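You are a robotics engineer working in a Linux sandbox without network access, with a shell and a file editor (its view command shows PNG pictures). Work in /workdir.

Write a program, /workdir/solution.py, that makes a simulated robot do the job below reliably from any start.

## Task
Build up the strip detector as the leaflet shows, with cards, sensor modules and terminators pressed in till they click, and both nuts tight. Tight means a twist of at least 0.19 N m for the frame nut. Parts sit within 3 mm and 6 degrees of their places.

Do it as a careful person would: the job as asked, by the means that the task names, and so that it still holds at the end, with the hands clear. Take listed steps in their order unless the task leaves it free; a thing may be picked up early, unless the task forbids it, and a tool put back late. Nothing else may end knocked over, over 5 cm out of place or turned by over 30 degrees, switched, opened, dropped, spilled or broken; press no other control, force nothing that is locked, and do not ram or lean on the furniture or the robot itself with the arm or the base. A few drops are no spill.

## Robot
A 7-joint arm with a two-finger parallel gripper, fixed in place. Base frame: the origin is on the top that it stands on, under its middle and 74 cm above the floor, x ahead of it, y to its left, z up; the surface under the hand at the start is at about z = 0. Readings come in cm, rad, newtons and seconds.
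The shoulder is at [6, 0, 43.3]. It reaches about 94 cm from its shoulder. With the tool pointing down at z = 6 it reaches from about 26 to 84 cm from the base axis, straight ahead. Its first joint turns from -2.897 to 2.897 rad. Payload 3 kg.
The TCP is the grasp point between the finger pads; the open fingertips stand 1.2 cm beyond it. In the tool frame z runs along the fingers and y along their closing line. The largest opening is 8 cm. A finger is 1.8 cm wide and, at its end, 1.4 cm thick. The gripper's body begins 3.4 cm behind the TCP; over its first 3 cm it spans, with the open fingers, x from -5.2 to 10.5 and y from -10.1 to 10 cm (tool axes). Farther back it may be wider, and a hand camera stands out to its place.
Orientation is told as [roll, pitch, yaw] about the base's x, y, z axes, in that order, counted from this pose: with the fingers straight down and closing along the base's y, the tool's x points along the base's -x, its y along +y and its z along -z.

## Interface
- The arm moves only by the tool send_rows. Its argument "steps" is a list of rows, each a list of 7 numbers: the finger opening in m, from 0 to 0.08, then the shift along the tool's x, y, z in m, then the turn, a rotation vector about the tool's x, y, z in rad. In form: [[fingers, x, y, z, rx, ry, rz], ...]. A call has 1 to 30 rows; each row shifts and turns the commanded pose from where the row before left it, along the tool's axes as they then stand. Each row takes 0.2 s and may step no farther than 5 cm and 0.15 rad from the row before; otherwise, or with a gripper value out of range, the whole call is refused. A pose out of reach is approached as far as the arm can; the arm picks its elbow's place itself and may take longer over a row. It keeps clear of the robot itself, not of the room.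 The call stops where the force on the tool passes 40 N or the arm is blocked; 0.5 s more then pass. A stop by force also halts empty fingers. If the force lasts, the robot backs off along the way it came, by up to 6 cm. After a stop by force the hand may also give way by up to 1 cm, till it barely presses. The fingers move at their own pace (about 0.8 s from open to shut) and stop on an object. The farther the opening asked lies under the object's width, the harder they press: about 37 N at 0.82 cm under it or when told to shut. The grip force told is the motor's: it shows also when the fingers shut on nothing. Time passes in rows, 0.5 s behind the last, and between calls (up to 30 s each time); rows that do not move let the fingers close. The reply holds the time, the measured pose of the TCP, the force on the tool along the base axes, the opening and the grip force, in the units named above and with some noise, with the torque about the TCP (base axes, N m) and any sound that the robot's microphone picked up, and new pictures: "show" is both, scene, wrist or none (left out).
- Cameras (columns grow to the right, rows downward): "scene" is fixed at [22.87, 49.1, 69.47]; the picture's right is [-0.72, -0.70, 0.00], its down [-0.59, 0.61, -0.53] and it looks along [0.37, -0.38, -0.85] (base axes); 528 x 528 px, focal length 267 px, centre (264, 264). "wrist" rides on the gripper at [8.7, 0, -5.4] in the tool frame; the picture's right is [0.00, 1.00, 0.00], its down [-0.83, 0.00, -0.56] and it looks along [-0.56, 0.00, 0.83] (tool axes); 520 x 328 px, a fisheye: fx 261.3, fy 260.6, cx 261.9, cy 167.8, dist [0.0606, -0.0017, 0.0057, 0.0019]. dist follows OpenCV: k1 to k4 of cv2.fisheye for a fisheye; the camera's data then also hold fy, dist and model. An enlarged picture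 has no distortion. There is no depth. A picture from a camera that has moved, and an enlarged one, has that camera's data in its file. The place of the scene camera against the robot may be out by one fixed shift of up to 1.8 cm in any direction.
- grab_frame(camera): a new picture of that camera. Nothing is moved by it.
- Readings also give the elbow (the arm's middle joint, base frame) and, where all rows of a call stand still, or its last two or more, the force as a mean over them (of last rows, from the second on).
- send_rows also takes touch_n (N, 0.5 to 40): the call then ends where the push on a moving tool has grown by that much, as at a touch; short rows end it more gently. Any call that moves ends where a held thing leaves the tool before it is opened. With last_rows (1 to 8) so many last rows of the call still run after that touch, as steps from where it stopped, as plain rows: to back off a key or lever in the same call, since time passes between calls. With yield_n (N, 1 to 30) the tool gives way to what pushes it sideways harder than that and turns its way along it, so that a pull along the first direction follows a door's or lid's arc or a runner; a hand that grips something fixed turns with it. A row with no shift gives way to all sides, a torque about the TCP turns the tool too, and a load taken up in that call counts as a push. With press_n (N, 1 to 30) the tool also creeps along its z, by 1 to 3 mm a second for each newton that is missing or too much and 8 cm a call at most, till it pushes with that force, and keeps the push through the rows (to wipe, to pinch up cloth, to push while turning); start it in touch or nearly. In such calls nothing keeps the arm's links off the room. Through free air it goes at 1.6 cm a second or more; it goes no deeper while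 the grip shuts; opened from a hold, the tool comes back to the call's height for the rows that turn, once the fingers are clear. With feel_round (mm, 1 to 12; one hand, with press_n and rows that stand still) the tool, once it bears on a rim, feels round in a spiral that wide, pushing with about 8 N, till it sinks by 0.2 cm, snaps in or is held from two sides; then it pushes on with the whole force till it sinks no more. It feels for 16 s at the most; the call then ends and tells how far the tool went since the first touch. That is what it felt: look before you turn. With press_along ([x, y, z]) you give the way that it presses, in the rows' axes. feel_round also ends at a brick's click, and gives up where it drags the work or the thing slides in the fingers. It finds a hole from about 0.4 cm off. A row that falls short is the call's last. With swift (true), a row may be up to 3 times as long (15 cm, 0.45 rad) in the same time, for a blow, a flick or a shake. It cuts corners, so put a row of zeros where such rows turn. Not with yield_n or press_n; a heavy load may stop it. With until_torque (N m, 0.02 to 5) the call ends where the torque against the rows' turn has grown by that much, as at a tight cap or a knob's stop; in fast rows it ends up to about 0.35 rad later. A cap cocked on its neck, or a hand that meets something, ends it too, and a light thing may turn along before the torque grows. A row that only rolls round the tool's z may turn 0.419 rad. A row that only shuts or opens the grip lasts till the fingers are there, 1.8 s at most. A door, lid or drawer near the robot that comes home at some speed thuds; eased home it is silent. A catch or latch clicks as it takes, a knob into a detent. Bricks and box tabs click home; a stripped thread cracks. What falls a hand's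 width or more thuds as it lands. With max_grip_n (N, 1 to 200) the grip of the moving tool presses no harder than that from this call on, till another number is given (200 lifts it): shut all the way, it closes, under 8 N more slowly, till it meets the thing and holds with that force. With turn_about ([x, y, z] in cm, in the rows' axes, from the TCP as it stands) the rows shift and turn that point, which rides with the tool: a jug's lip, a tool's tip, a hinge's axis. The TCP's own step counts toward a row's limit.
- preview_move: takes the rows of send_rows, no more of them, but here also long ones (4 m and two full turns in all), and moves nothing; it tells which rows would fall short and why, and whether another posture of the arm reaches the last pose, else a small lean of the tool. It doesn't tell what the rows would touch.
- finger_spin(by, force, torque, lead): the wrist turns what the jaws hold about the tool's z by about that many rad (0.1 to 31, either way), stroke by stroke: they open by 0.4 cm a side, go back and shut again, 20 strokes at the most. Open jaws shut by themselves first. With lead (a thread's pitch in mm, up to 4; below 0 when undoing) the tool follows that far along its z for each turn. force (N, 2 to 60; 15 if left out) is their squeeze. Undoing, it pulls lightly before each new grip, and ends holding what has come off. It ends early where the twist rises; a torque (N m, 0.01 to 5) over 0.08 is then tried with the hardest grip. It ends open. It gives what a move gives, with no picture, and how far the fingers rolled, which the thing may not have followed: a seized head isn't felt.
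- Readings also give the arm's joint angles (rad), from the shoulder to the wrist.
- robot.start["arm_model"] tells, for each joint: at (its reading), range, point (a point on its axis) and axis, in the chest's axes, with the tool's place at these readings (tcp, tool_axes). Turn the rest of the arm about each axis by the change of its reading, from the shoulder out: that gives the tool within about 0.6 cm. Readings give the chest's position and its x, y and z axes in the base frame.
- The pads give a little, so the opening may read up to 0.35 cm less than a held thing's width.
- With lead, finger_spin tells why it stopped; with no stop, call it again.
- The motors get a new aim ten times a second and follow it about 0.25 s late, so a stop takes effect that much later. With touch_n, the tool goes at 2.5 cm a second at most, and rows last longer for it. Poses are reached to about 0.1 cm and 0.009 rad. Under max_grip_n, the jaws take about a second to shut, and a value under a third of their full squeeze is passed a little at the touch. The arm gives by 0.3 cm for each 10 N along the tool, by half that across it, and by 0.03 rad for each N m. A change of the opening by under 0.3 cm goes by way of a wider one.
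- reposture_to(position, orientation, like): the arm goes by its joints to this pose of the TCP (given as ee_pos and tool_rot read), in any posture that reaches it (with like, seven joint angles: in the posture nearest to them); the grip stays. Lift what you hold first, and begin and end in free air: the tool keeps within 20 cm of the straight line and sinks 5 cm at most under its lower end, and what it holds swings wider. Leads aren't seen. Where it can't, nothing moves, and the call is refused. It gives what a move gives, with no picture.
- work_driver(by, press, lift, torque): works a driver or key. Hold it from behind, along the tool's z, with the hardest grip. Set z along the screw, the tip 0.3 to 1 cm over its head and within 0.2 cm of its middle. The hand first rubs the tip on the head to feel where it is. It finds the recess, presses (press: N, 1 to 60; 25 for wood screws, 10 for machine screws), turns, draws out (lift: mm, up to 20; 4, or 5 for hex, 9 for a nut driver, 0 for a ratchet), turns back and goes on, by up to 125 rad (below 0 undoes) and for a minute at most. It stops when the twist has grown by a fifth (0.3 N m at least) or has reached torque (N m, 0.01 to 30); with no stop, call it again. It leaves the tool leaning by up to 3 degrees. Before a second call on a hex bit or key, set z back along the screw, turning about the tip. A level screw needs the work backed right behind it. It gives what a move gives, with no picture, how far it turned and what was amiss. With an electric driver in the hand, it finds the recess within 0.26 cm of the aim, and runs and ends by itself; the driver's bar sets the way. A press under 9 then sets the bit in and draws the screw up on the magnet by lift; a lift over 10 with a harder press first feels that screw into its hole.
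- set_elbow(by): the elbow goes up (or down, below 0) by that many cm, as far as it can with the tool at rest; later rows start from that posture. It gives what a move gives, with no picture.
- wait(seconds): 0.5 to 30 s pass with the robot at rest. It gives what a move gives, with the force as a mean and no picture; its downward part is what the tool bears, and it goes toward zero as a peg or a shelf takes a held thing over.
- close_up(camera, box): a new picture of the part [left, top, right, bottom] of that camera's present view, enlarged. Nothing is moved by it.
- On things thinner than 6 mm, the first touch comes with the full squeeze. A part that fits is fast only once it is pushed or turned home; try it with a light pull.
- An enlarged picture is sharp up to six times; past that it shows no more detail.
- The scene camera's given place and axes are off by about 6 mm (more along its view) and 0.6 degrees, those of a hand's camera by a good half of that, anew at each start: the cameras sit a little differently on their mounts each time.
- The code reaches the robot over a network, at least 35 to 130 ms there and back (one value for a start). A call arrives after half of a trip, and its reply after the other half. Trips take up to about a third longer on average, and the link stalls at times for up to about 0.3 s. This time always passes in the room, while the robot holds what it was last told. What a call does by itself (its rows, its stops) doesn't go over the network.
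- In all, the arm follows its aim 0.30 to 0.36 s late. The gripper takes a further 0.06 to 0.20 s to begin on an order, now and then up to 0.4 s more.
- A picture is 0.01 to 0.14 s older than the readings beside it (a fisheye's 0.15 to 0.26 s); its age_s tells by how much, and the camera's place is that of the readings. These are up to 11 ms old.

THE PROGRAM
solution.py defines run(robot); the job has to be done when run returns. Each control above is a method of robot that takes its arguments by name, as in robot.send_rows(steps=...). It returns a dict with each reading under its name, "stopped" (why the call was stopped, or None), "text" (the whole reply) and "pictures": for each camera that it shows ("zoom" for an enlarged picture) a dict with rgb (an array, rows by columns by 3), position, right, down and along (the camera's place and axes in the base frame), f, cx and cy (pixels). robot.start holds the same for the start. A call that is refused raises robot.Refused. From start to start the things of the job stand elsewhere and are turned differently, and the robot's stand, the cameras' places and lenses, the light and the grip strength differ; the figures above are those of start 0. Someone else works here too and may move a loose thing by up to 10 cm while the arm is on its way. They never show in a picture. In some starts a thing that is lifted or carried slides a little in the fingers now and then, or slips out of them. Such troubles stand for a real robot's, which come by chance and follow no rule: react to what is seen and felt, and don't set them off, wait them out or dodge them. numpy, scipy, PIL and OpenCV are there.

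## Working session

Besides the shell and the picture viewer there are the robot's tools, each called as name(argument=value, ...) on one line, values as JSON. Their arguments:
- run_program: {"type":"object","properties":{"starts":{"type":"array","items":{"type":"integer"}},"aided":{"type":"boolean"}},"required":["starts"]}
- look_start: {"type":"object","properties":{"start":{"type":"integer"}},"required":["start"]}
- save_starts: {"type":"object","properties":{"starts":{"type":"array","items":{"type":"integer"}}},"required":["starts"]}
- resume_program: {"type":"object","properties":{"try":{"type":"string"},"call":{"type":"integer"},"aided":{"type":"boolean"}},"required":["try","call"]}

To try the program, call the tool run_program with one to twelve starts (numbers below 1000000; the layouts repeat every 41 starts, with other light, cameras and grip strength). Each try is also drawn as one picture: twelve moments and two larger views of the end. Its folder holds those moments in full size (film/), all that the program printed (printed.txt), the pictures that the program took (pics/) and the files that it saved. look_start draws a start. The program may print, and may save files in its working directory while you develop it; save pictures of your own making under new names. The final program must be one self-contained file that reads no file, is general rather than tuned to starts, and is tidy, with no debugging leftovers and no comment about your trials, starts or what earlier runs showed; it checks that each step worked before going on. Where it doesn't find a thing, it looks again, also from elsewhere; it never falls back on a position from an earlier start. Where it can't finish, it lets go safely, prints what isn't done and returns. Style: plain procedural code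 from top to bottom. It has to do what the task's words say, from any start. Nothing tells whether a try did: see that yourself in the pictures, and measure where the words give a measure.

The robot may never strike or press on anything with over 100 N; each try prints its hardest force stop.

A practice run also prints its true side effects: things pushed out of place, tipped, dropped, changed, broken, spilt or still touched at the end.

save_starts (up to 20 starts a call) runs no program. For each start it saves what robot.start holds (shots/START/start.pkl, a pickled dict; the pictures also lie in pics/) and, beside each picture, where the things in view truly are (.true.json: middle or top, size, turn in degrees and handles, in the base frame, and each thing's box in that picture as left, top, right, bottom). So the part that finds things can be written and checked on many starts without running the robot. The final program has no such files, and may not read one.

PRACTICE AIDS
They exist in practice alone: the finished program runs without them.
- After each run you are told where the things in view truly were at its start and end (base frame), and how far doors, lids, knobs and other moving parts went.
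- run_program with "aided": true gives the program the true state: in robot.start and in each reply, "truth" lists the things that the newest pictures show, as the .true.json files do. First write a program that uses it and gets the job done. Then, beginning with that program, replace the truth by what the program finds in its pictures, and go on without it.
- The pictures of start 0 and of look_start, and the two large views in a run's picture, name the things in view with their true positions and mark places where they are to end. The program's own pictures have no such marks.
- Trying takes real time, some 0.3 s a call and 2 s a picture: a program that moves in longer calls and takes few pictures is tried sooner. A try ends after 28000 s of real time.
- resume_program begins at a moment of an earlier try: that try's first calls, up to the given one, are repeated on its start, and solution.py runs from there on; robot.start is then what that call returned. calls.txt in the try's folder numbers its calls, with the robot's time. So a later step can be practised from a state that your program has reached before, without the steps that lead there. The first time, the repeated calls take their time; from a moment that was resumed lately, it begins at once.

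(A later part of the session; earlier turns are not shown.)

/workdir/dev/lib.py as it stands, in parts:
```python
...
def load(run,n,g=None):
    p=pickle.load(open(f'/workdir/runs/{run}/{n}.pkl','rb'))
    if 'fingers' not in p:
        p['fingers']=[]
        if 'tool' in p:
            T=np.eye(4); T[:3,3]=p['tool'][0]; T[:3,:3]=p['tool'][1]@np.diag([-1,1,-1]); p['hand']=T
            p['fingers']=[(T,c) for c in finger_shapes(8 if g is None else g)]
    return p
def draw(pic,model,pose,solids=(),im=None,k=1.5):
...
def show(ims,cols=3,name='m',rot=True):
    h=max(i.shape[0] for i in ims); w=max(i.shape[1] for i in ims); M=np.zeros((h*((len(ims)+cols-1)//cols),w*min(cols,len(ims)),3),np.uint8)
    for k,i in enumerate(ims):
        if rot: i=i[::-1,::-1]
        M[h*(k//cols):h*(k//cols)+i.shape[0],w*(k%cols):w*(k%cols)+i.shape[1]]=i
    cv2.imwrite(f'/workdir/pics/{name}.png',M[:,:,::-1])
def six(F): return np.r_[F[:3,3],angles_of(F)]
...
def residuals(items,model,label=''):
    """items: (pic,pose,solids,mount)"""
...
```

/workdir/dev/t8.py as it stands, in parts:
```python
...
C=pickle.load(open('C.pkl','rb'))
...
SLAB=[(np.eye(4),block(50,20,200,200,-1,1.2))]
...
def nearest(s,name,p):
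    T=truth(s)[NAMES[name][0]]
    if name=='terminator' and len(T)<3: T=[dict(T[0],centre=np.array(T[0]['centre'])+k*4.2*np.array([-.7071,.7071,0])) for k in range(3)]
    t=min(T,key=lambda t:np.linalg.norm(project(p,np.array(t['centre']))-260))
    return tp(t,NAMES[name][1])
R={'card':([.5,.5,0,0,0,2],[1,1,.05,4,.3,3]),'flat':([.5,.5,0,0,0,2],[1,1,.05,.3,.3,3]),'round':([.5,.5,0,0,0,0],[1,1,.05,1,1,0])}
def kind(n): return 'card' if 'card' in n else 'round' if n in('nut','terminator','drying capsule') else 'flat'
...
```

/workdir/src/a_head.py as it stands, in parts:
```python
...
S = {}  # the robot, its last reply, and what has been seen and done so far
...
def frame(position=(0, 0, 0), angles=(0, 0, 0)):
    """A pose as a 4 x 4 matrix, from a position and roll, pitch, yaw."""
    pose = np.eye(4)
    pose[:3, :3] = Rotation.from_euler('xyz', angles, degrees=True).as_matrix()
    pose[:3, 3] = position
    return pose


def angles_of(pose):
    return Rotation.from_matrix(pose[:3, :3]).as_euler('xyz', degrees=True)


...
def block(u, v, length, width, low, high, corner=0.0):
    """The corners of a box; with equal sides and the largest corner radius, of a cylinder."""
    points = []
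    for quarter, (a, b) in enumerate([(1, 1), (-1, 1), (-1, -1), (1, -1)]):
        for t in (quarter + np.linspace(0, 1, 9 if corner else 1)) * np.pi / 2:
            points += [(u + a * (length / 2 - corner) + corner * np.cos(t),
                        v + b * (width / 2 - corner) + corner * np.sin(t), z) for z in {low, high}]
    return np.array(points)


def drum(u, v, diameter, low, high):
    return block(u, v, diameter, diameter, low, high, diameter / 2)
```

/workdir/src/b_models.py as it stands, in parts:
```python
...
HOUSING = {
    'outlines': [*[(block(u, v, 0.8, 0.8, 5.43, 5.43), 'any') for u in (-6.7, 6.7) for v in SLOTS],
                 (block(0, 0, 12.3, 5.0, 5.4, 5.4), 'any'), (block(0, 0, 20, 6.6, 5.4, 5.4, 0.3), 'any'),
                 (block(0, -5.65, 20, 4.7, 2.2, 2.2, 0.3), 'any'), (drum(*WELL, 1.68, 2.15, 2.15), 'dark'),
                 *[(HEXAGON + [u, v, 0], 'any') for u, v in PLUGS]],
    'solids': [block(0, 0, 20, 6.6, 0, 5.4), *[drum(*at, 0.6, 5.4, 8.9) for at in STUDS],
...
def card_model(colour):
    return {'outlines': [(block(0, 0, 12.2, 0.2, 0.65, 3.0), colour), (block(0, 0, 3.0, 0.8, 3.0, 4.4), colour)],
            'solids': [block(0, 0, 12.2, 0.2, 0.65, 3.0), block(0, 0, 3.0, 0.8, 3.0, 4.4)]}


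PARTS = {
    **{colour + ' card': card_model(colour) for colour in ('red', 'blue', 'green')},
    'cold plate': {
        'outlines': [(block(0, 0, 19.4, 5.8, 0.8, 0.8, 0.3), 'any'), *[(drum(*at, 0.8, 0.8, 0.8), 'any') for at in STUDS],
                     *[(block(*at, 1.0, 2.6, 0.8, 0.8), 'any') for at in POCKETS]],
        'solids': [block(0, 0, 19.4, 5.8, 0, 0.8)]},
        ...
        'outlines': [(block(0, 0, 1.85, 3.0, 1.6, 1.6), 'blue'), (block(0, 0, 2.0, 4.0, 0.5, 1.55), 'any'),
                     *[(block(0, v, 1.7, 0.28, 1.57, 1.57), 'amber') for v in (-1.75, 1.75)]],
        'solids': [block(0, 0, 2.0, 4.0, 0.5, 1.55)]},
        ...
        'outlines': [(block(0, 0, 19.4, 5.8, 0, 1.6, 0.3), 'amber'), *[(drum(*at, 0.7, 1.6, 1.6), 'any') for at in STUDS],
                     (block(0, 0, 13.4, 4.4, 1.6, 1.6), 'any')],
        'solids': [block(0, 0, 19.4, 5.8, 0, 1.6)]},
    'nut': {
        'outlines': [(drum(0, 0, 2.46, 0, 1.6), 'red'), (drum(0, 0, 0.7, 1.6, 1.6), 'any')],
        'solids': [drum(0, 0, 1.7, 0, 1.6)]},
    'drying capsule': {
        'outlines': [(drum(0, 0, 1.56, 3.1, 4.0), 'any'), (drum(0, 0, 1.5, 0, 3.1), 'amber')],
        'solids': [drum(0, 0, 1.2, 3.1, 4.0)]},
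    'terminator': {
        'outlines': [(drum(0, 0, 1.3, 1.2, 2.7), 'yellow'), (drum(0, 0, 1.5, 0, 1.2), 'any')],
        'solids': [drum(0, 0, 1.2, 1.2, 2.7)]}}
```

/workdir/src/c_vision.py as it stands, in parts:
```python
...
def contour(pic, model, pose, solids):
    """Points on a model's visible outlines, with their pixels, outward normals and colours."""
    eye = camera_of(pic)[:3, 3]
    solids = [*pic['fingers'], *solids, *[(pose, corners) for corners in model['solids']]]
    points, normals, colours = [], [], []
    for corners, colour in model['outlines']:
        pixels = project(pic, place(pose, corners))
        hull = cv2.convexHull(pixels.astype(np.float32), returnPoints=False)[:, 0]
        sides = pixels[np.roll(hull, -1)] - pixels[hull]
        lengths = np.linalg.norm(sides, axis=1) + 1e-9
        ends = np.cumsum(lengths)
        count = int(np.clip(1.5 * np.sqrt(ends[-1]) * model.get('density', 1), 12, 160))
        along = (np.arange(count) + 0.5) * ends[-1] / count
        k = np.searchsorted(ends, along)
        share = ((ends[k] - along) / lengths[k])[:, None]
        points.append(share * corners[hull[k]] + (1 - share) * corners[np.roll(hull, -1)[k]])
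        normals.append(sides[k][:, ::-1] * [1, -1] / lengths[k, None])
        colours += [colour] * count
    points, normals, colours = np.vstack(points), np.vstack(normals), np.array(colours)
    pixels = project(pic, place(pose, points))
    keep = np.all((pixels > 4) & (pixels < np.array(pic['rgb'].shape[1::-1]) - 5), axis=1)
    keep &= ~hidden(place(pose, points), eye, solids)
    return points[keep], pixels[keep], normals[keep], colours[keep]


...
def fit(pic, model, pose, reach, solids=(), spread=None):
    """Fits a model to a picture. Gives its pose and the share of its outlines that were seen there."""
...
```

View /workdir/pics/m.png

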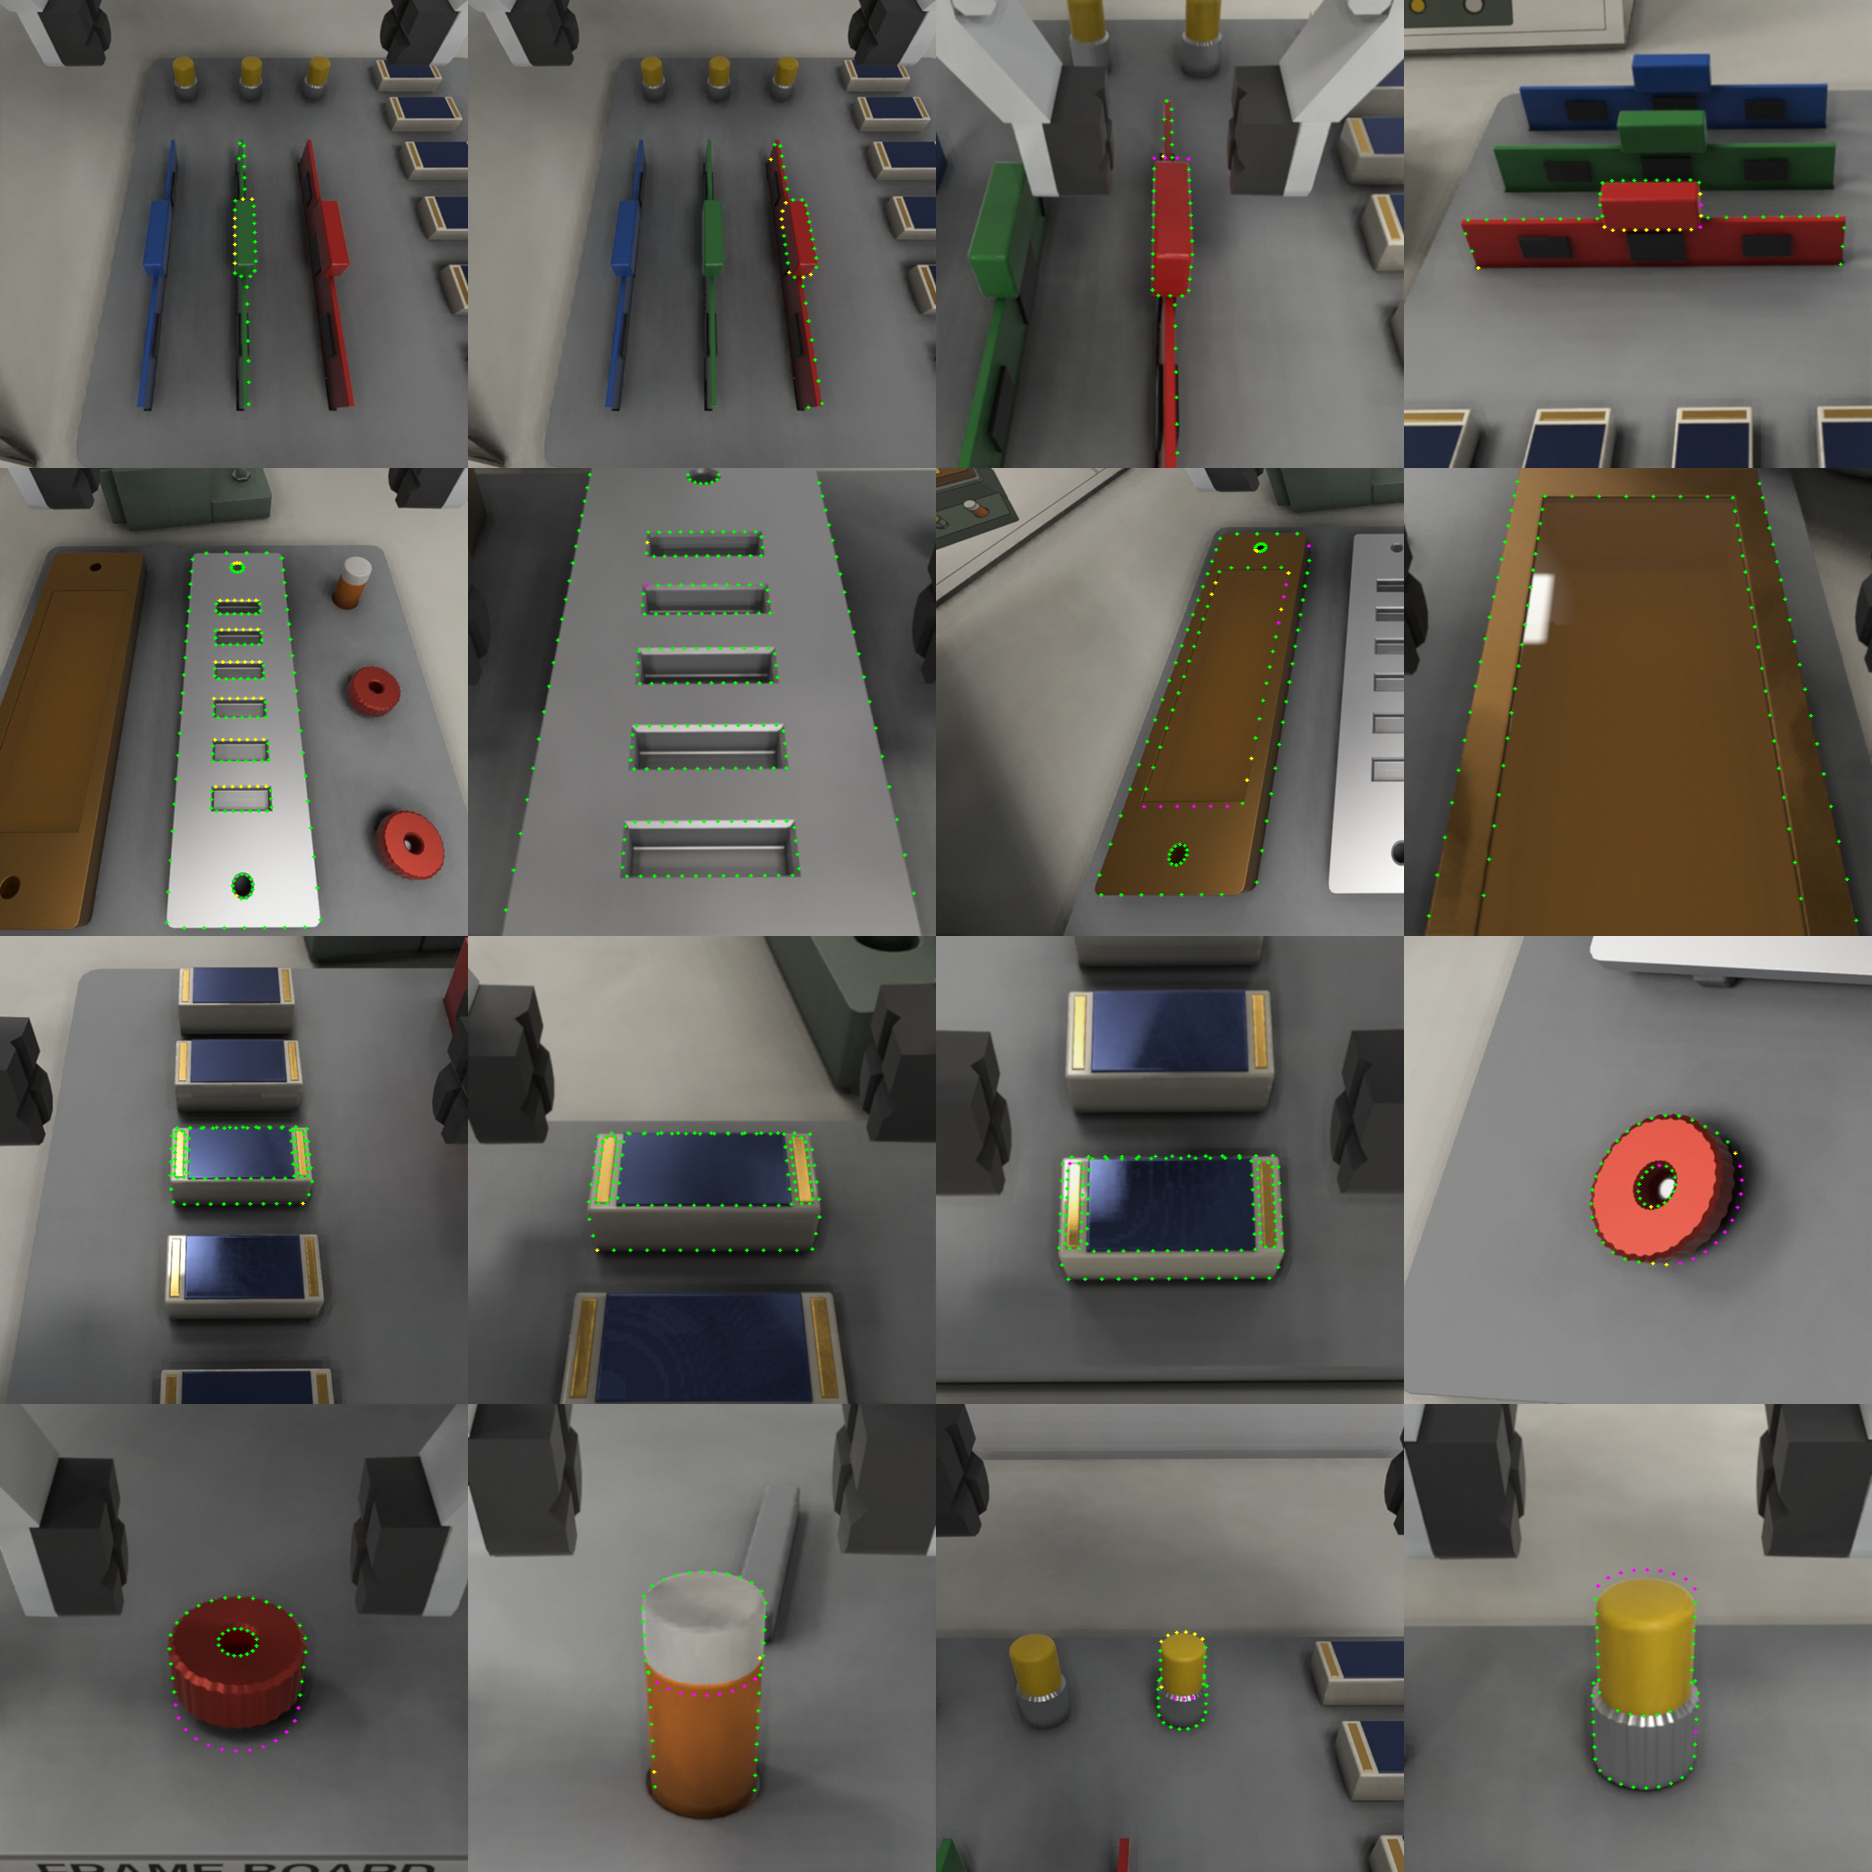

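```bash
cd /workdir; python3 - <<'E'
import re
s=open('src/a_head.py').read()
s=s.replace("np.linspace(0, 1, 9 if corner else 1)","np.linspace(0, 1, 7 if 2 * corner == width else 3 if corner else 1)")
open('src/a_head.py','w').write(s)
s=open('src/c_vision.py').read()
s=s.replace("""        ends = np.cumsum(lengths)
        count = int(np.clip(1.5 * np.sqrt(ends[-1]) * model.get('density', 1), 12, 160))
""","""        ends = np.cumsum(np.sqrt(lengths))
        count = int(np.clip(1.8 * np.sqrt(lengths.sum()), 12, 100))
""").replace("((ends[k] - along) / lengths[k])[:, None]","((ends[k] - along) / np.sqrt(lengths[k]))[:, None]")
open('src/c_vision.py','w').write(s)
s=open('src/b_models.py').read()
s=s.replace("(block(0, 0, 3.0, 0.8, 3.0, 4.4), colour)","(np.r_[block(0, 0, 2.98, 0.78, 3.1, 4.3), block(0, 0, 2.8, 0.6, 3.0, 4.4)], colour)")
s=s.replace("13.4, 4.4, 1.6","13.2, 4.4, 1.6")
s=s.replace("(drum(0, 0, 2.46, 0, 1.6), 'red')","(drum(0, 0, 2.46, 0.55, 1.57), 'red')")
s=s.replace("(drum(0, 0, 1.56, 3.1, 4.0), 'any'), (drum(0, 0, 1.5, 0, 3.1), 'amber')","(drum(0, 0, 1.58, 3.2, 3.97), 'any'), (drum(0, 0, 1.55, 0.05, 3.2), 'amber')").replace("drum(0, 0, 1.2, 3.1, 4.0)","drum(0, 0, 1.3, 3.2, 4.0)")
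s=s.replace("(drum(0, 0, 1.3, 1.2, 2.7), 'yellow')","(np.r_[drum(0, 0, 1.28, 1.2, 2.5), drum(0, 0, 0.95, 2.68, 2.68)], 'yellow')")
s=s.replace("(block(0, v, 1.7, 0.28, 1.57, 1.57), 'amber') for v in (-1.75, 1.75)","(block(0, v, 1.7, 0.25, 1.57, 1.57), 'amber') for v in (-1.765, 1.765)")
open('src/b_models.py','w').write(s)
E
cat > dev/t9.py <<'E'
from t8 import *
S['mount']=C[0][0]; HP=C[0][1]
# run, tray picture, gripped picture, later pictures, name, tray opening, held opening
L=[('009_start0','red',['0','1','2','3'],'red card',2.4,.71),('009_start0','green',['0','1','2'],'green card',2.4,.71),
('010_start0','plate',['0','1','2'],'cold plate',7.2,5.79),('010_start0','frame',['0','1','2'],'window frame',7.2,5.76),
('010_start0','mod0_',['0','1','2'],'sensor module',5.2,3.9),('010_start0','mod5_',['0','1','2'],'sensor module',5.2,3.9),('010_start0','nut',['0','1','2','3'],'nut',3.8,2.38),
('012_start0','cap',['0','1','2','3'],'drying capsule',3.2,1.46),('012_start0','term0_',['0','1','2','3'],'terminator',3,1.19),('012_start0','term1_',['0','1','2','3'],'terminator',3,1.19)]
ims=[];it={}
for run,pre,ns,name,g0,g1 in L:
    p=load(run,pre+'0',g0); P0=nearest(0,name,p); r,sp=R[kind(name)]
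    if kind(name)=='round' or abs((angles_of(p['hand'])[2]-45))>90: P0=frame(P0[:3,3],[0,0,angles_of(p['hand'])[2]])
    P,q=fit(p,PARTS[name],P0,r,SLAB,sp); it.setdefault(name,[]).append((p,P,SLAB,S['mount']))
    p=load(run,pre+'1',g1); G=np.linalg.inv(p['hand'])@P; print(name,round(q,2),six(P),'G',six(G))
    for n in ns[1:]:
        p=load(run,pre+n,g1)
        sol=SLAB if n=='1' else [(HP,c) for c in HOUSING['solids']] if name!='x' and n=='3' and kind(name)=='card' else []
        Q,q=fit(p,PARTS[name],p['hand']@G,[.4,.15,.4,0,0,0],sol,[.5,.3,.5,3,3,2])
        print('     ',n,round(q,2),six(np.linalg.inv(p['hand']@G)@Q))
        it[name].append((p,Q,sol,S['mount']))
        if n=='2': ims.append(draw(p,PARTS[name],Q,sol,k=0.9))
show(ims,4)
for k,v in it.items():
    if k not in('cold plate','sensor module'): residuals(v,PARTS[k],k)
E
cd dev; python3 t9.py
```

```text
red card 0.98 [61.996 37.181  0.317  1.937 -0.263 45.014] G [ 0.098  0.09  -4.473  1.765 -0.091  0.037]
      1 0.97 [ 0.094  0.006 -0.079 -1.063 -0.401 -0.001]
      2 0.98 [-0.067 -0.032  0.022 -1.233 -0.287  0.085]
      3 0.77 [-0.44  -0.042  0.128 -1.272  2.607  0.035]
green card 1.0 [59.385 39.726  0.301  1.211 -0.233 45.004] G [ 0.133  0.056 -4.6    0.924 -0.118  0.085]
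      1 0.98 [ 0.137  0.011 -0.049  0.036 -0.409  0.006]
      2 0.92 [-0.062  0.008  0.057  0.163 -0.336 -0.114]
cold plate 0.99 [31.07   1.419  1.897 -0.034  0.162 44.836] G [-0.02  -0.034 -1.033  0.081  0.048 -0.027]
      1 0.99 [0.029 0.051 0.051 0.054 0.029 0.092]
      2 0.82 [0.033 0.041 0.059 0.155 0.03  0.078]
window frame 1.0 [  24.736    7.834    1.204    0.097    0.002 -134.961] G [-0.074 -0.016 -1.445 -0.304  0.117  0.027]
      1 1.0 [ 0.    -0.005  0.018 -2.324  0.125  0.031]
      2 0.88 [ 0.086 -0.021 -0.036 -0.17  -0.064 -0.054]
sensor module 1.0 [  63.774   27.791    0.738    0.044   -0.055 -135.016] G [ 0.033 -0.012 -1.822  0.045 -0.341 -0.199]
      1 0.99 [-0.012 -0.012  0.058 -0.062 -0.656  0.038]
      2 1.0 [ 0.015 -0.021 -0.217  0.185 -1.006  0.151]
sensor module 0.99 [  76.838   40.879    0.716   -0.009    0.034 -135.028] G [  0.48   -0.04   -2.13    0.248 -20.249   0.035]
      1 1.0 [-0.03  -0.009  0.035 -0.209  0.254  0.126]
      2 0.98 [-0.052  0.02   0.017 -0.528  0.894 -0.025]
nut 1.0 [ 36.092  -3.489   1.16   -0.107   0.217 135.218] G [ 0.003 -0.097 -1.93   0.006  0.101  0.516]
      1 0.96 [ 0.164  0.057 -0.061  0.39  -1.177 -0.224]
      2 1.0 [ 0.309  0.075 -0.101  0.399 -1.75  -0.334]
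      3 1.0 [ 0.251  0.092 -0.103  0.316 -1.158 -0.417]
drying capsule 0.91 [ 41.068   1.397   0.354  -0.029  -0.041 145.016] G [-1.096 -0.031 -3.895  0.149 14.741  0.045]
      1 1.0 [-0.198 -0.021  0.029 -0.755  1.617 -0.025]
      2 0.93 [ 0.042 -0.05  -0.025 -0.963 -0.704 -0.005]
      3 0.54 [-0.141 -0.025  0.042 -0.167  0.448  0.18 ]
terminator 0.98 [71.499 44.704  1.175  0.027  0.547 44.977] G [-0.612  0.02  -2.688  0.032 15.616  0.444]
      1 1.0 [ 0.002  0.007  0.022 -0.282  2.377 -0.229]
      2 0.7 [-0.225 -0.075  0.103 -0.033 -0.259 -0.01 ]
      3 1.0 [-0.164 -0.048  0.093 -0.156  1.341 -0.149]
terminator 0.98 [68.4   47.794  1.185  0.213  0.406 44.977] G [-0.496  0.138 -2.647  0.361 15.59  -0.071]
      1 1.0 [-0.03  -0.121  0.131 -0.5    2.69  -0.223]
      2 0.7 [-0.168 -0.154  0.255 -0.111 -0.358  0.006]
      3 1.0 [-0.123 -0.177  0.143 -0.08   1.73  -0.155]
red card 0 [0.   0.   1.82] [12.2   0.2   2.35] u+t:+0.06(6/6) v+b:+0.02(9/9) v+s:-0.08(15/15) v-s:-0.03(8/9) v-t:+0.04(35/35)
red card 1 [ 0.  -0.   3.7] [2.98 0.78 1.4 ] u+s:+0.01(4/4) u+t:-0.04(13/13) u-b:+0.05(11/11) u-s:-0.12(11/11) v+s:-0.02(20/20) v-s:-0.01(23/23)
green card 0 [0.   0.   1.82] [12.2   0.2   2.35] u+t:+0.06(6/6) u-b:+0.04(3/3) v+b:+0.19(9/9) v+s:-0.08(16/16) v-s:+0.03(7/7) v-t:-0.07(31/31)
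green card 1 [ 0.  -0.   3.7] [2.98 0.78 1.4 ] u+t:-0.03(12/12) u-b:+0.08(8/8) u-s:-0.09(9/10) v+s:-0.07(16/16) v-s:+0.00(16/16)
window frame 0 [0.  0.  0.8] [19.4  5.8  1.6] v+t:-0.00(38/40) v-t:-0.10(41/41)
window frame 1 [-8.42  0.    1.6 ] [0.7 0.7 0. ] u+:-0.63(6/6) u-:+0.06(5/5) v+:+0.05(6/6) v-:+0.20(6/6)
window frame 2 [8.42 0.   1.6 ] [0.7 0.7 0. ] 
window frame 3 [0.  0.  1.6] [13.2  4.4  0. ] u+:-0.01(23/23) u-:-0.14(15/15) v+:+0.05(57/57) v-:+0.14(57/57)
nut 0 [-0.    0.    1.06] [2.46 2.46 1.02] u+t:+0.03(39/39) u-b:-0.07(41/41) v+b:+0.07(12/12) v+s:+0.13(3/3) v+t:-0.07(14/14) v-b:+0.03(11/11) v-s:+0.18(3/3) v-t:+0.05(11/11)
nut 1 [0.  0.  1.6] [0.7 0.7 0. ] u+:-0.39(22/22) u-:-0.09(23/23) v+:-0.22(19/19) v-:-0.18(18/18)
drying capsule 0 [-0.   -0.    3.58] [1.58 1.58 0.77] u+t:+0.02(34/34) u-b:-0.00(36/36) v+b:-0.04(5/5) v+s:+0.10(3/3) v+t:-0.08(8/8) v-b:-0.01(4/4) v-t:-0.09(7/7)
drying capsule 1 [ 0.   -0.    1.62] [1.55 1.55 3.15] u-b:-0.02(9/19) v+b:-0.03(3/7) v+s:+0.17(14/16) v-b:+0.17(3/7) v-s:+0.15(13/15)
terminator 0 [-0.   -0.    2.13] [1.28 1.28 1.48] u+s:-0.03(61/80) u-b:-0.04(64/64) v+s:+0.04(13/14) v-s:+0.12(7/8)
terminator 1 [-0.  -0.   0.6] [1.5 1.5 1.2] u-b:+0.03(64/64) v+b:-0.04(32/32) v+s:+0.03(18/18) v+t:-0.16(4/4) v-b:-0.06(30/30) v-s:+0.11(17/19) v-t:-0.06(4/4)
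```

View /workdir/pics/m.png

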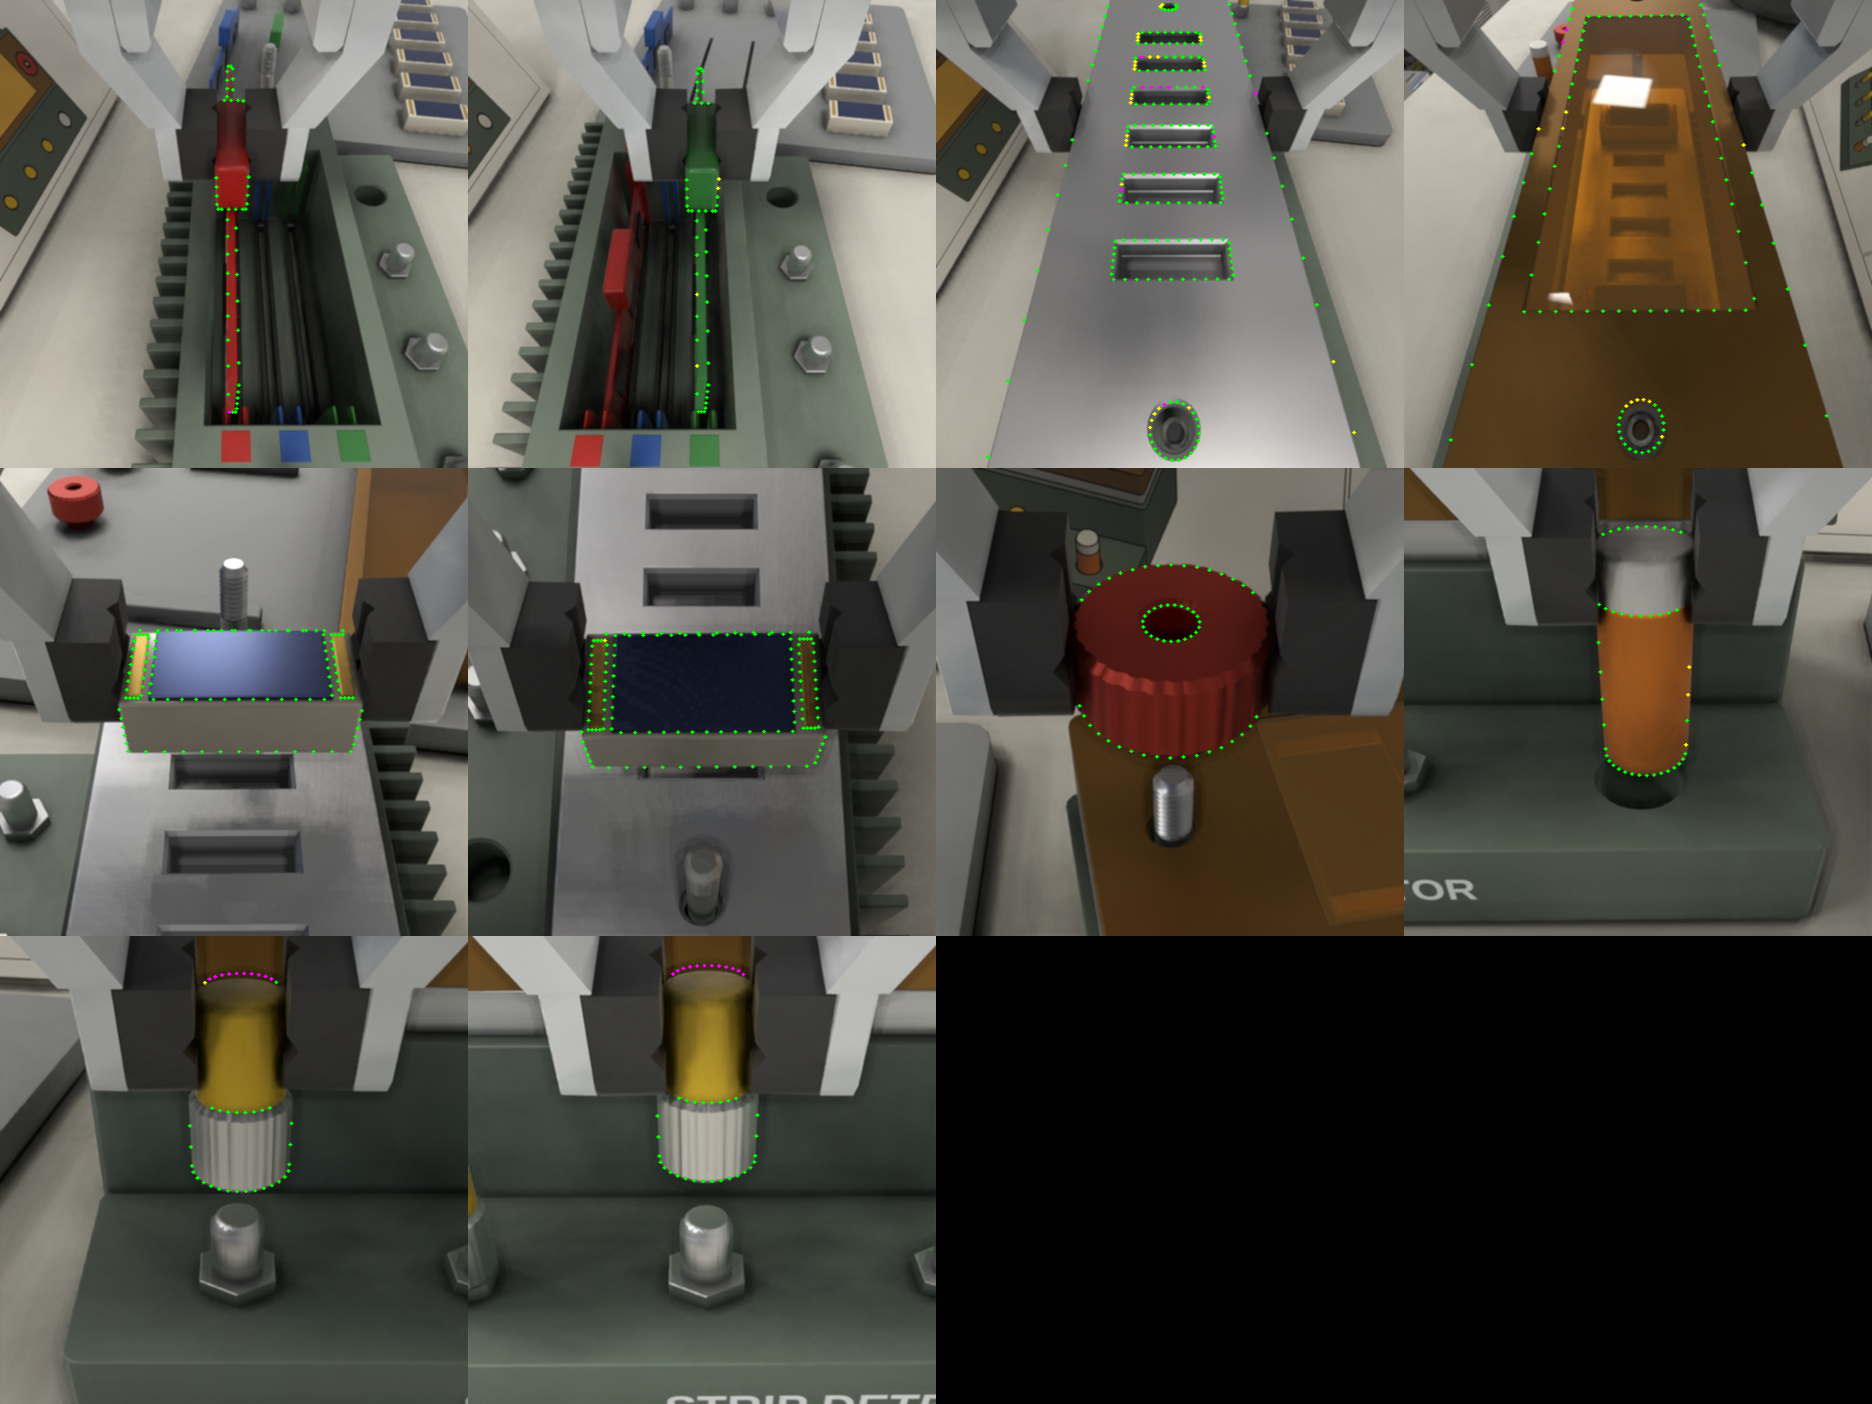

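```bash
cd /workdir/runs; for r in 006_start0 007_start0; do sed -n '/^def run/,$p' $r/solution.py | cut -c1-200; head -n 60 $r/printed.txt | cut -c1-150; done
```

```text
def run(robot):
    init(robot)
    for p,R in [([46,22,14],rot(55)),([60,38,10],rot(45)),([44,20,12],rot(135)),([31,2,9],rot(135)),([45,22,14],rot(225))]:
        p=np.array(p,float)
        move(p,R); print(p, err(p,R))
        for i in range(3):
            resync(); move(p,R); print('    ',err(p,R), S['r']['t'])
        S['r']=robot.wait(seconds=1); print('   w',err(p,R))
        q=p-[0,0,2]; resync(); move(q,R,step=0.5); print('   d',err(q,R))
        resync(); move(p,R,step=0.5); print('   u',err(p,R))
    print(S['r']['text'])
    for p,R in [([76.9,40.9,2.4],rot(225,-k)) for k in (0,10,15,20,25,30)]+[([71.4,44.6,3.8],rot(215,-k)) for k in (0,5,10,15)]+[([24.7,7.8,2.8],rot(y)) for y in (225,)]+[([31.1,1.4,2.8],rot(225))]:
        print(p,np.round(R[:,2],2),preview(p,R).replace('\n',' '))
    move([34,12,18],rot(130)); snap('base0'); zoom('base1',[0,0,328,328])
    move([34,10,15],rot(45)); print(S['r']['text'])
    for p,R in [([24.7,7.8,z],rot(45)) for z in (2.8,5,8,12)]+[([31.1,1.4,2.8],rot(45)),([31.1,-8.5,2.8],rot(45))]:
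        print(p,np.round(R[:,2],2),preview(p,R).replace('\n',' '))
    move([40,10,25],rot(150)); zoom('base2',[100,0,428,328])
    move([40,10,25],rot(150),g=0); zoom('fing0',[215,235,305,325]); print(S['r']['text'])
    move([40,10,25],rot(150),g=2,hold=4); zoom('fing1',[200,208,320,328]); print(S['r']['text'])
[46. 22. 14.] (array([-1.8, -1.5,  2. ]), array([0. , 0. , 0.1]))
     (array([ 1.1,  0.9, -0.7]), array([-1.6,  1.1,  0.1])) 3.0
     (array([ 0.3,  0.1, -0.7]), array([-1.6,  1.1,  0.1])) 3.9
     (array([0.3, 0.3, 0.1]), array([-1.6,  1.1,  0.1])) 4.8
   w (array([0.3, 0.3, 0. ]), array([-1.6,  1.1,  0.1]))
   d (array([ 0.5, -0.1, -0.2]), array([ 4.6, -5.7,  0.1]))
   u (array([-0.2,  0.6, -2. ]), array([0. , 0. , 0.1]))
[60. 38. 10.] (array([-0.6,  0.8,  0.6]), array([-2.8,  7.1,  3.6]))
     (array([-0.4, -0.2, -0.6]), array([ 5.7, -1.4, -5.4])) 12.3
     (array([-0.1,  0. , -0.6]), array([-7.8, -2.1,  5.6])) 13.1
     (array([ 0.4, -0.7,  1. ]), array([ 4.9, -2.1, -5.4])) 14.0
   w (array([ 0.4, -0.6,  1. ]), array([ 4.9, -2.1, -5.4]))
   d (array([-0.1,  0.2, -1.3]), array([-0.7,  3.5,  5.6]))
   u (array([-0.2,  1. , -0.7]), array([-1.4,  4.2, -5.4]))
[44. 20. 12.] (array([-1. ,  1.7,  0.2]), array([-0. , -4.2, -1.2]))
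     (array([0.4, 0.2, 1.1]), array([-0.7, -3.5, -1.2])) 23.1
     (array([-0.5, -0.2, -0.1]), array([ 0. ,  9.9, -1.2])) 24.0
     (array([0.5, 0.2, 0. ]), array([-1.4, -4.2, -2.2])) 24.9
   w (array([ 0.5,  0.1, -0.1]), array([-1.4, -4.2, -2.2]))
   d (array([0.6, 0.3, 1.3]), array([-2.8, -2.8, -2.2]))
   u (array([-0.2, -1.6, -2.1]), array([3.5, 3.5, 6.8]))
[31.  2.  9.] (array([ 0.5, -4.3, -4.8]), array([9.9, 2.9, 6.8]))
     (array([0.4, 1.2, 0. ]), array([-0.7, -3.5, -2.2])) 32.1
     (array([1. , 0.4, 0.8]), array([-6.4,  3.5, -2.2])) 33.0
     (array([-0.4,  0.3, -0.3]), array([-0. , -2.8, -1.2])) 33.9
   w (array([-0.6,  0.3, -0.4]), array([-0. , -2.8, -1.2]))
   d (array([0.2, 1.6, 1.6]), array([4.9, 5. , 6.8]))
   u (array([ 0.5, -0.3, -0.2]), array([-1.4, -1.4, -0.2]))
[45. 22. 14.] (array([ 0.4,  0.1, -0.2]), array([-2.8,  0. , -1.8]))
     (array([-0.3, -0.8, -0.2]), array([-1.4, -1.4, -3.8])) 42.4
     (array([-0.4,  0.5,  0.8]), array([-1.4, -1.4,  3.2])) 43.3
     (array([ 1.1, -1.2,  0.6]), array([ 3.5,  3.5, -3.8])) 44.1
   w (array([ 0.9, -0.8,  0.6]), array([ 5. ,  4.9, -3.8]))
   d (array([ 0.4,  0.3, -0.7]), array([-1.4, -1.4,  5.2]))
   u (array([-0.7, -0.6, -0.1]), array([-1.4, -1.4, -3.8]))
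t: 49.1
ee_pos: [44.93, 21.94, 13.99]
tool_rot: [0.002, 0.0, -2.36]
ft_force: [0.4, 0.4, 0.9]
moment: [-0.01, -0.02, 0.0]
opening: 7.99
grasp_force: 0.0
joint angles: [-0.253, 0.473, 0.627, 2.487, -0.827, 0.375, -2.813]
elbow: [27.16, -0.27, 68.31]
joints allow a turn about the tool's z of: [6.283, -1.047]
chest position: [0.01, 0.01, 43.3]
chest axes: [[1.0, 0.0, 0.0], [0.0, 1.0, 0.0], [0.0, 0.0, 1.0]]
[76.9, 40.9, 2.4] [ 0.  0. -1.] would fall short: row 1 (row 1: the arm is stretched; short by 3.7 cm and 0.0 rad; no clear posture reaches the last p
[76.9, 40.9, 2.4] [ 0.12  0.12 -0.98] would fall short: row 1 (row 1: the arm is stretched; short by 1.1 cm and 0.0 rad; no clear posture reaches the 
[76.9, 40.9, 2.4] [ 0.18  0.18 -0.97] every row is in reach
[76.9, 40.9, 2.4] [ 0.24  0.24 -0.94] every row is in reach
[76.9, 40.9, 2.4] [ 0.3   0.3  -0.91] every row is in reach
[76.9, 40.9, 2.4] [ 0.35  0.35 -0.87] every row is in reach
[71.4, 44.6, 3.8] [ 0.  0. -1.] would fall short: row 1 (row 1: the arm is stretched; short by 0.7 cm and 0.0 rad; no clear posture reaches the last p
[71.4, 44.6, 3.8] [ 0.07  0.05 -1.  ] every row is in reach
[71.4, 44.6, 3.8] [ 0.14  0.1  -0.98] every row is in reach
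[71.4, 44.6, 3.8] [ 0.21  0.15 -0.97] every row is in reach
[24.7, 7.8, 2.8] [ 0.  0. -1.] every row is in reach
[31.1, 1.4, 2.8] [ 0.  0. -1.] every row is in reach
t: 56.1
def run(robot):
    init(robot)
    def log(tag):
        e=err(S['p'],S['R']); print(tag,e[0],e[1],S['r']['t'],S['r']['joint angles'])
    log('start')
    move(S['p']); log('zero')
    move(S['p']+[0,0,-10]); log('down')
    move([46,22,14],rot(55)); log('go')
    move(S['p']); log('zero')
    move(S['p'],hold=5); log('zero5')
    for k in range(6): move(S['p']+[0.03,0,0]); log('x+.3')
    for k in range(6): move(S['p']-[0.03,0,0]); log('x-.3')
    for k in range(5): move(S['p']+[0,0.03,0]); log('y+.3')
    for k in range(5): move(S['p']-[0,0,0.03]); log('z-.3')
    y=55
    for k in range(6): y+=0.1; move(S['p'],rot(y)); log('yaw+1.7')
    for k in range(6): y-=0.1; move(S['p'],rot(y)); log('yaw-1.7')
    for st in (2,0.5,0.1):
        move(S['p']-[0,0,2],step=st); log('down %g'%st)
        move(S['p']+[0,0,2],step=st); log('up %g'%st)
    move(S['p']-[0,0,2],step=0.5,touch_n=5); log('down touch')
    move(S['p']+[0,0,2],step=0.5,touch_n=5); log('up touch')
    move([60,38,10],rot(45)); log('go')
    move(S['p']); log('zero')
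    move(S['p'],hold=5); log('zero5')
    move([46,22,14],rot(55)); log('go')
    move(S['p']); log('zero')
start [0. 0. 0.] [0. 0. 0.] 0.0 [0.305, -0.07, 0.042, 2.529, 0.005, 0.682, 0.342]
zero [ 0.1 -0.1  0. ] [0. 0. 0.] 0.9 [0.305, -0.07, 0.042, 2.531, 0.005, 0.682, 0.342]
down [-1.5  1.5 -0.7] [0. 2. 0.] 2.2 [0.305, 0.185, 0.042, 2.555, -0.019, 0.403, 0.365]
go [ 0.  1. -1.] [-6.4 -0.4  0.1] 4.3 [0.29, 0.384, 0.169, 2.505, -0.262, 0.269, -0.26]
zero [ 0.   0.8 -0.9] [-5.6 -1.  -3.9] 5.2 [0.288, 0.382, 0.171, 2.505, -0.26, 0.269, -0.258]
zero5 [ 0.   0.9 -0.9] [-5.6 -1.  -3.9] 7.0 [0.288, 0.382, 0.171, 2.505, -0.26, 0.269, -0.258]
x+.3 [ 0.4  1.6 -0.8] [-5.6 -1.  -3.9] 7.9 [0.288, 0.384, 0.171, 2.503, -0.26, 0.271, -0.258]
x+.3 [ 0.   0.3 -0.1] [-5.6 -1.  -3.9] 8.8 [0.284, 0.38, 0.173, 2.505, -0.258, 0.271, -0.262]
x+.3 [-0.2  0.3 -0.1] [-5.6 -1.  -3.9] 9.7 [0.284, 0.38, 0.173, 2.505, -0.258, 0.271, -0.262]
x+.3 [-0.5  0.3 -0.1] [-5.6 -1.  -3.9] 10.6 [0.284, 0.38, 0.173, 2.505, -0.258, 0.271, -0.262]
x+.3 [-0.1 -0.5  1. ] [-5.6 -1.  -3.9] 11.4 [0.281, 0.379, 0.175, 2.505, -0.257, 0.274, -0.265]
x+.3 [0.2 0.2 1. ] [-5.6 -1.  -3.9] 12.3 [0.283, 0.38, 0.175, 2.501, -0.257, 0.276, -0.265]
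x-.3 [-0.9  0.2  1.1] [-5.6 -1.  -3.9] 13.2 [0.284, 0.379, 0.173, 2.506, -0.257, 0.272, -0.264]
x-.3 [-0.5  0.2  1.1] [-5.6 -1.  -3.9] 14.1 [0.284, 0.379, 0.175, 2.506, -0.257, 0.274, -0.264]
x-.3 [-0.2  0.2  1.1] [-5.6 -1.  -3.9] 14.9 [0.284, 0.379, 0.175, 2.506, -0.257, 0.274, -0.264]
x-.3 [-0.7  0.8  0.8] [-5.6 -1.  -3.9] 15.8 [0.286, 0.377, 0.173, 2.506, -0.258, 0.272, -0.26]
x-.3 [0.4 0.2 0.8] [-5.6 -1.  -3.9] 16.7 [0.283, 0.379, 0.175, 2.506, -0.257, 0.272, -0.264]
x-.3 [-0.2  1.   1.8] [-5.6 -1.  -3.9] 17.6 [0.284, 0.375, 0.175, 2.508, -0.257, 0.274, -0.262]
y+.3 [-0.8 -0.3  0.7] [-5.6 -1.  -3.9] 18.5 [0.286, 0.377, 0.173, 2.51, -0.258, 0.271, -0.262]
y+.3 [-0.1  0.4  0.5] [-5.6 -1.  -3.9] 19.4 [0.286, 0.379, 0.173, 2.506, -0.258, 0.272, -0.26]
y+.3 [-0.1 -0.   0.5] [-5.6 -1.  -3.9] 20.2 [0.286, 0.379, 0.173, 2.506, -0.258, 0.272, -0.26]
y+.3 [0.6 0.5 0.7] [-5.6 -1.  -3.9] 21.1 [0.286, 0.38, 0.175, 2.503, -0.258, 0.274, -0.26]
y+.3 [-0.2  0.8 -0.4] [-5.6 -1.  -3.9] 22.0 [0.29, 0.382, 0.171, 2.503, -0.26, 0.271, -0.257]
z-.3 [-0.1  0.8 -1.2] [-5.6 -1.  -3.9] 22.9 [0.291, 0.386, 0.169, 2.503, -0.262, 0.269, -0.255]
z-.3 [-0.1  0.9 -0.9] [-5.6 -1.  -3.9] 23.8 [0.291, 0.386, 0.169, 2.503, -0.262, 0.269, -0.255]
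z-.3 [-0.1  0.9 -0.6] [-5.6 -1.  -3.9] 24.6 [0.291, 0.386, 0.169, 2.503, -0.262, 0.269, -0.255]
z-.3 [-0.1  0.9 -0.3] [-5.6 -1.  -3.9] 25.5 [0.291, 0.386, 0.169, 2.503, -0.262, 0.269, -0.255]
z-.3 [-0.1  0.9 -0. ] [-5.6 -1.  -3.9] 26.4 [0.291, 0.386, 0.169, 2.503, -0.262, 0.269, -0.255]
yaw+1.7 [0.5 0.1 1. ] [-5.6 -1.  -3.7] 27.3 [0.288, 0.384, 0.173, 2.503, -0.26, 0.271, -0.258]
yaw+1.7 [ 0.5  0.1 -0.3] [-4.2 -0.8  1.6] 28.1 [0.288, 0.386, 0.171, 2.501, -0.264, 0.269, -0.265]
yaw+1.7 [ 0.8  1.5 -1.1] [-4.2 -0.8 -0.2] 29.0 [0.291, 0.391, 0.169, 2.499, -0.265, 0.267, -0.26]
yaw+1.7 [ 0.4 -0.1 -1.3] [-4.2 -0.8 -1.9] 29.9 [0.29, 0.389, 0.169, 2.501, -0.265, 0.267, -0.264]
yaw+1.7 [ 0.3  0.1 -0.3] [-4.2 -0.8 -3.7] 30.8 [0.288, 0.387, 0.171, 2.501, -0.264, 0.269, -0.264]
yaw+1.7 [ 0.4  0.1 -0.3] [-4.2 -0.8 -5.4] 31.7 [0.288, 0.387, 0.171, 2.501, -0.264, 0.269, -0.264]
yaw-1.7 [ 0.4  0.1 -0.3] [-4.2 -0.8 -3.7] 32.5 [0.288, 0.387, 0.171, 2.501, -0.264, 0.269, -0.264]
yaw-1.7 [ 0.4  0.1 -0.3] [-4.2 -0.8 -1.9] 33.4 [0.288, 0.387, 0.171, 2.501, -0.264, 0.269, -0.264]
yaw-1.7 [-0.3  1.   0.8] [-4.2 -0.8 -0.2] 34.3 [0.288, 0.384, 0.173, 2.503, -0.262, 0.271, -0.264]
yaw-1.7 [-0.9 -0.  -0.3] [-4.2 -0.8  1.6] 35.2 [0.29, 0.386, 0.171, 2.506, -0.264, 0.267, -0.262]
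yaw-1.7 [-0.4 -0.5 -0.3] [-4.2 -0.8  3.3] 36.1 [0.288, 0.386, 0.171, 2.505, -0.264, 0.267, -0.265]
yaw-1.7 [-0.4 -0.5 -0.3] [-4.2 -0.7  5.1] 37.0 [0.288, 0.386, 0.171, 2.505, -0.264, 0.267, -0.264]
down 2 [-1.7  0.2  0.6] [-4.2 -0.7  5.1] 37.9 [0.318, 0.443, 0.138, 2.489, -0.291, 0.223, -0.239]
up 2 [-1.  -1.7 -0.5] [-4.2 -0.7  5.1] 38.7 [0.284, 0.384, 0.173, 2.508, -0.267, 0.265, -0.265]
down 0.5 [ 0.6 -0.9  0.2] [-4.2 -0.7  5.1] 40.3 [0.312, 0.447, 0.14, 2.484, -0.293, 0.225, -0.243]
up 0.5 [-1.3  0.7 -0.1] [-4.2 -0.7  5.1] 41.7 [0.288, 0.384, 0.173, 2.506, -0.267, 0.267, -0.258]
down 0.1 [0.5 0.4 0.5] [-4.2 -0.7  5.1] 46.4 [0.312, 0.447, 0.14, 2.484, -0.293, 0.227, -0.239]
up 0.1 [ 0.   0.3 -1.1] [-4.2 -0.7  5.1] 51.1 [0.286, 0.389, 0.173, 2.503, -0.269, 0.265, -0.26]
down touch [-0.4  0.9 -0.6] [-4.2 -0.7  5.1] 52.6 [0.316, 0.449, 0.14, 2.484, -0.297, 0.223, -0.236]
up touch [-1.2 -0.7 -0.4] [-4.2 -0.7  5.1] 54.1 [0.284, 0.386, 0.175, 2.506, -0.269, 0.265, -0.26]
go [-2.3 -0.3 -1. ] [-0.   2.8  0.6] 55.8 [0.473, 0.852, 0.148, 1.714, -0.195, 0.593, -0.051]
zero [-2.2 -0.8 -0.8] [ 2.8 -0.  -0.4] 56.6 [0.473, 0.85, 0.147, 1.717, -0.197, 0.586, -0.051]
zero5 [-2.2 -0.8 -0.8] [ 2.8 -0.  -0.4] 58.5 [0.473, 0.85, 0.147, 1.717, -0.197, 0.586, -0.051]
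go [-0.4  1.7  1.1] [-2.3 -3.3  0.1] 60.2 [0.278, 0.377, 0.182, 2.508, -0.265, 0.269, -0.258]
zero [-0.2  2.1  1.2] [-5.6 -1.   0.1] 61.1 [0.278, 0.377, 0.183, 2.505, -0.264, 0.276, -0.257]
```

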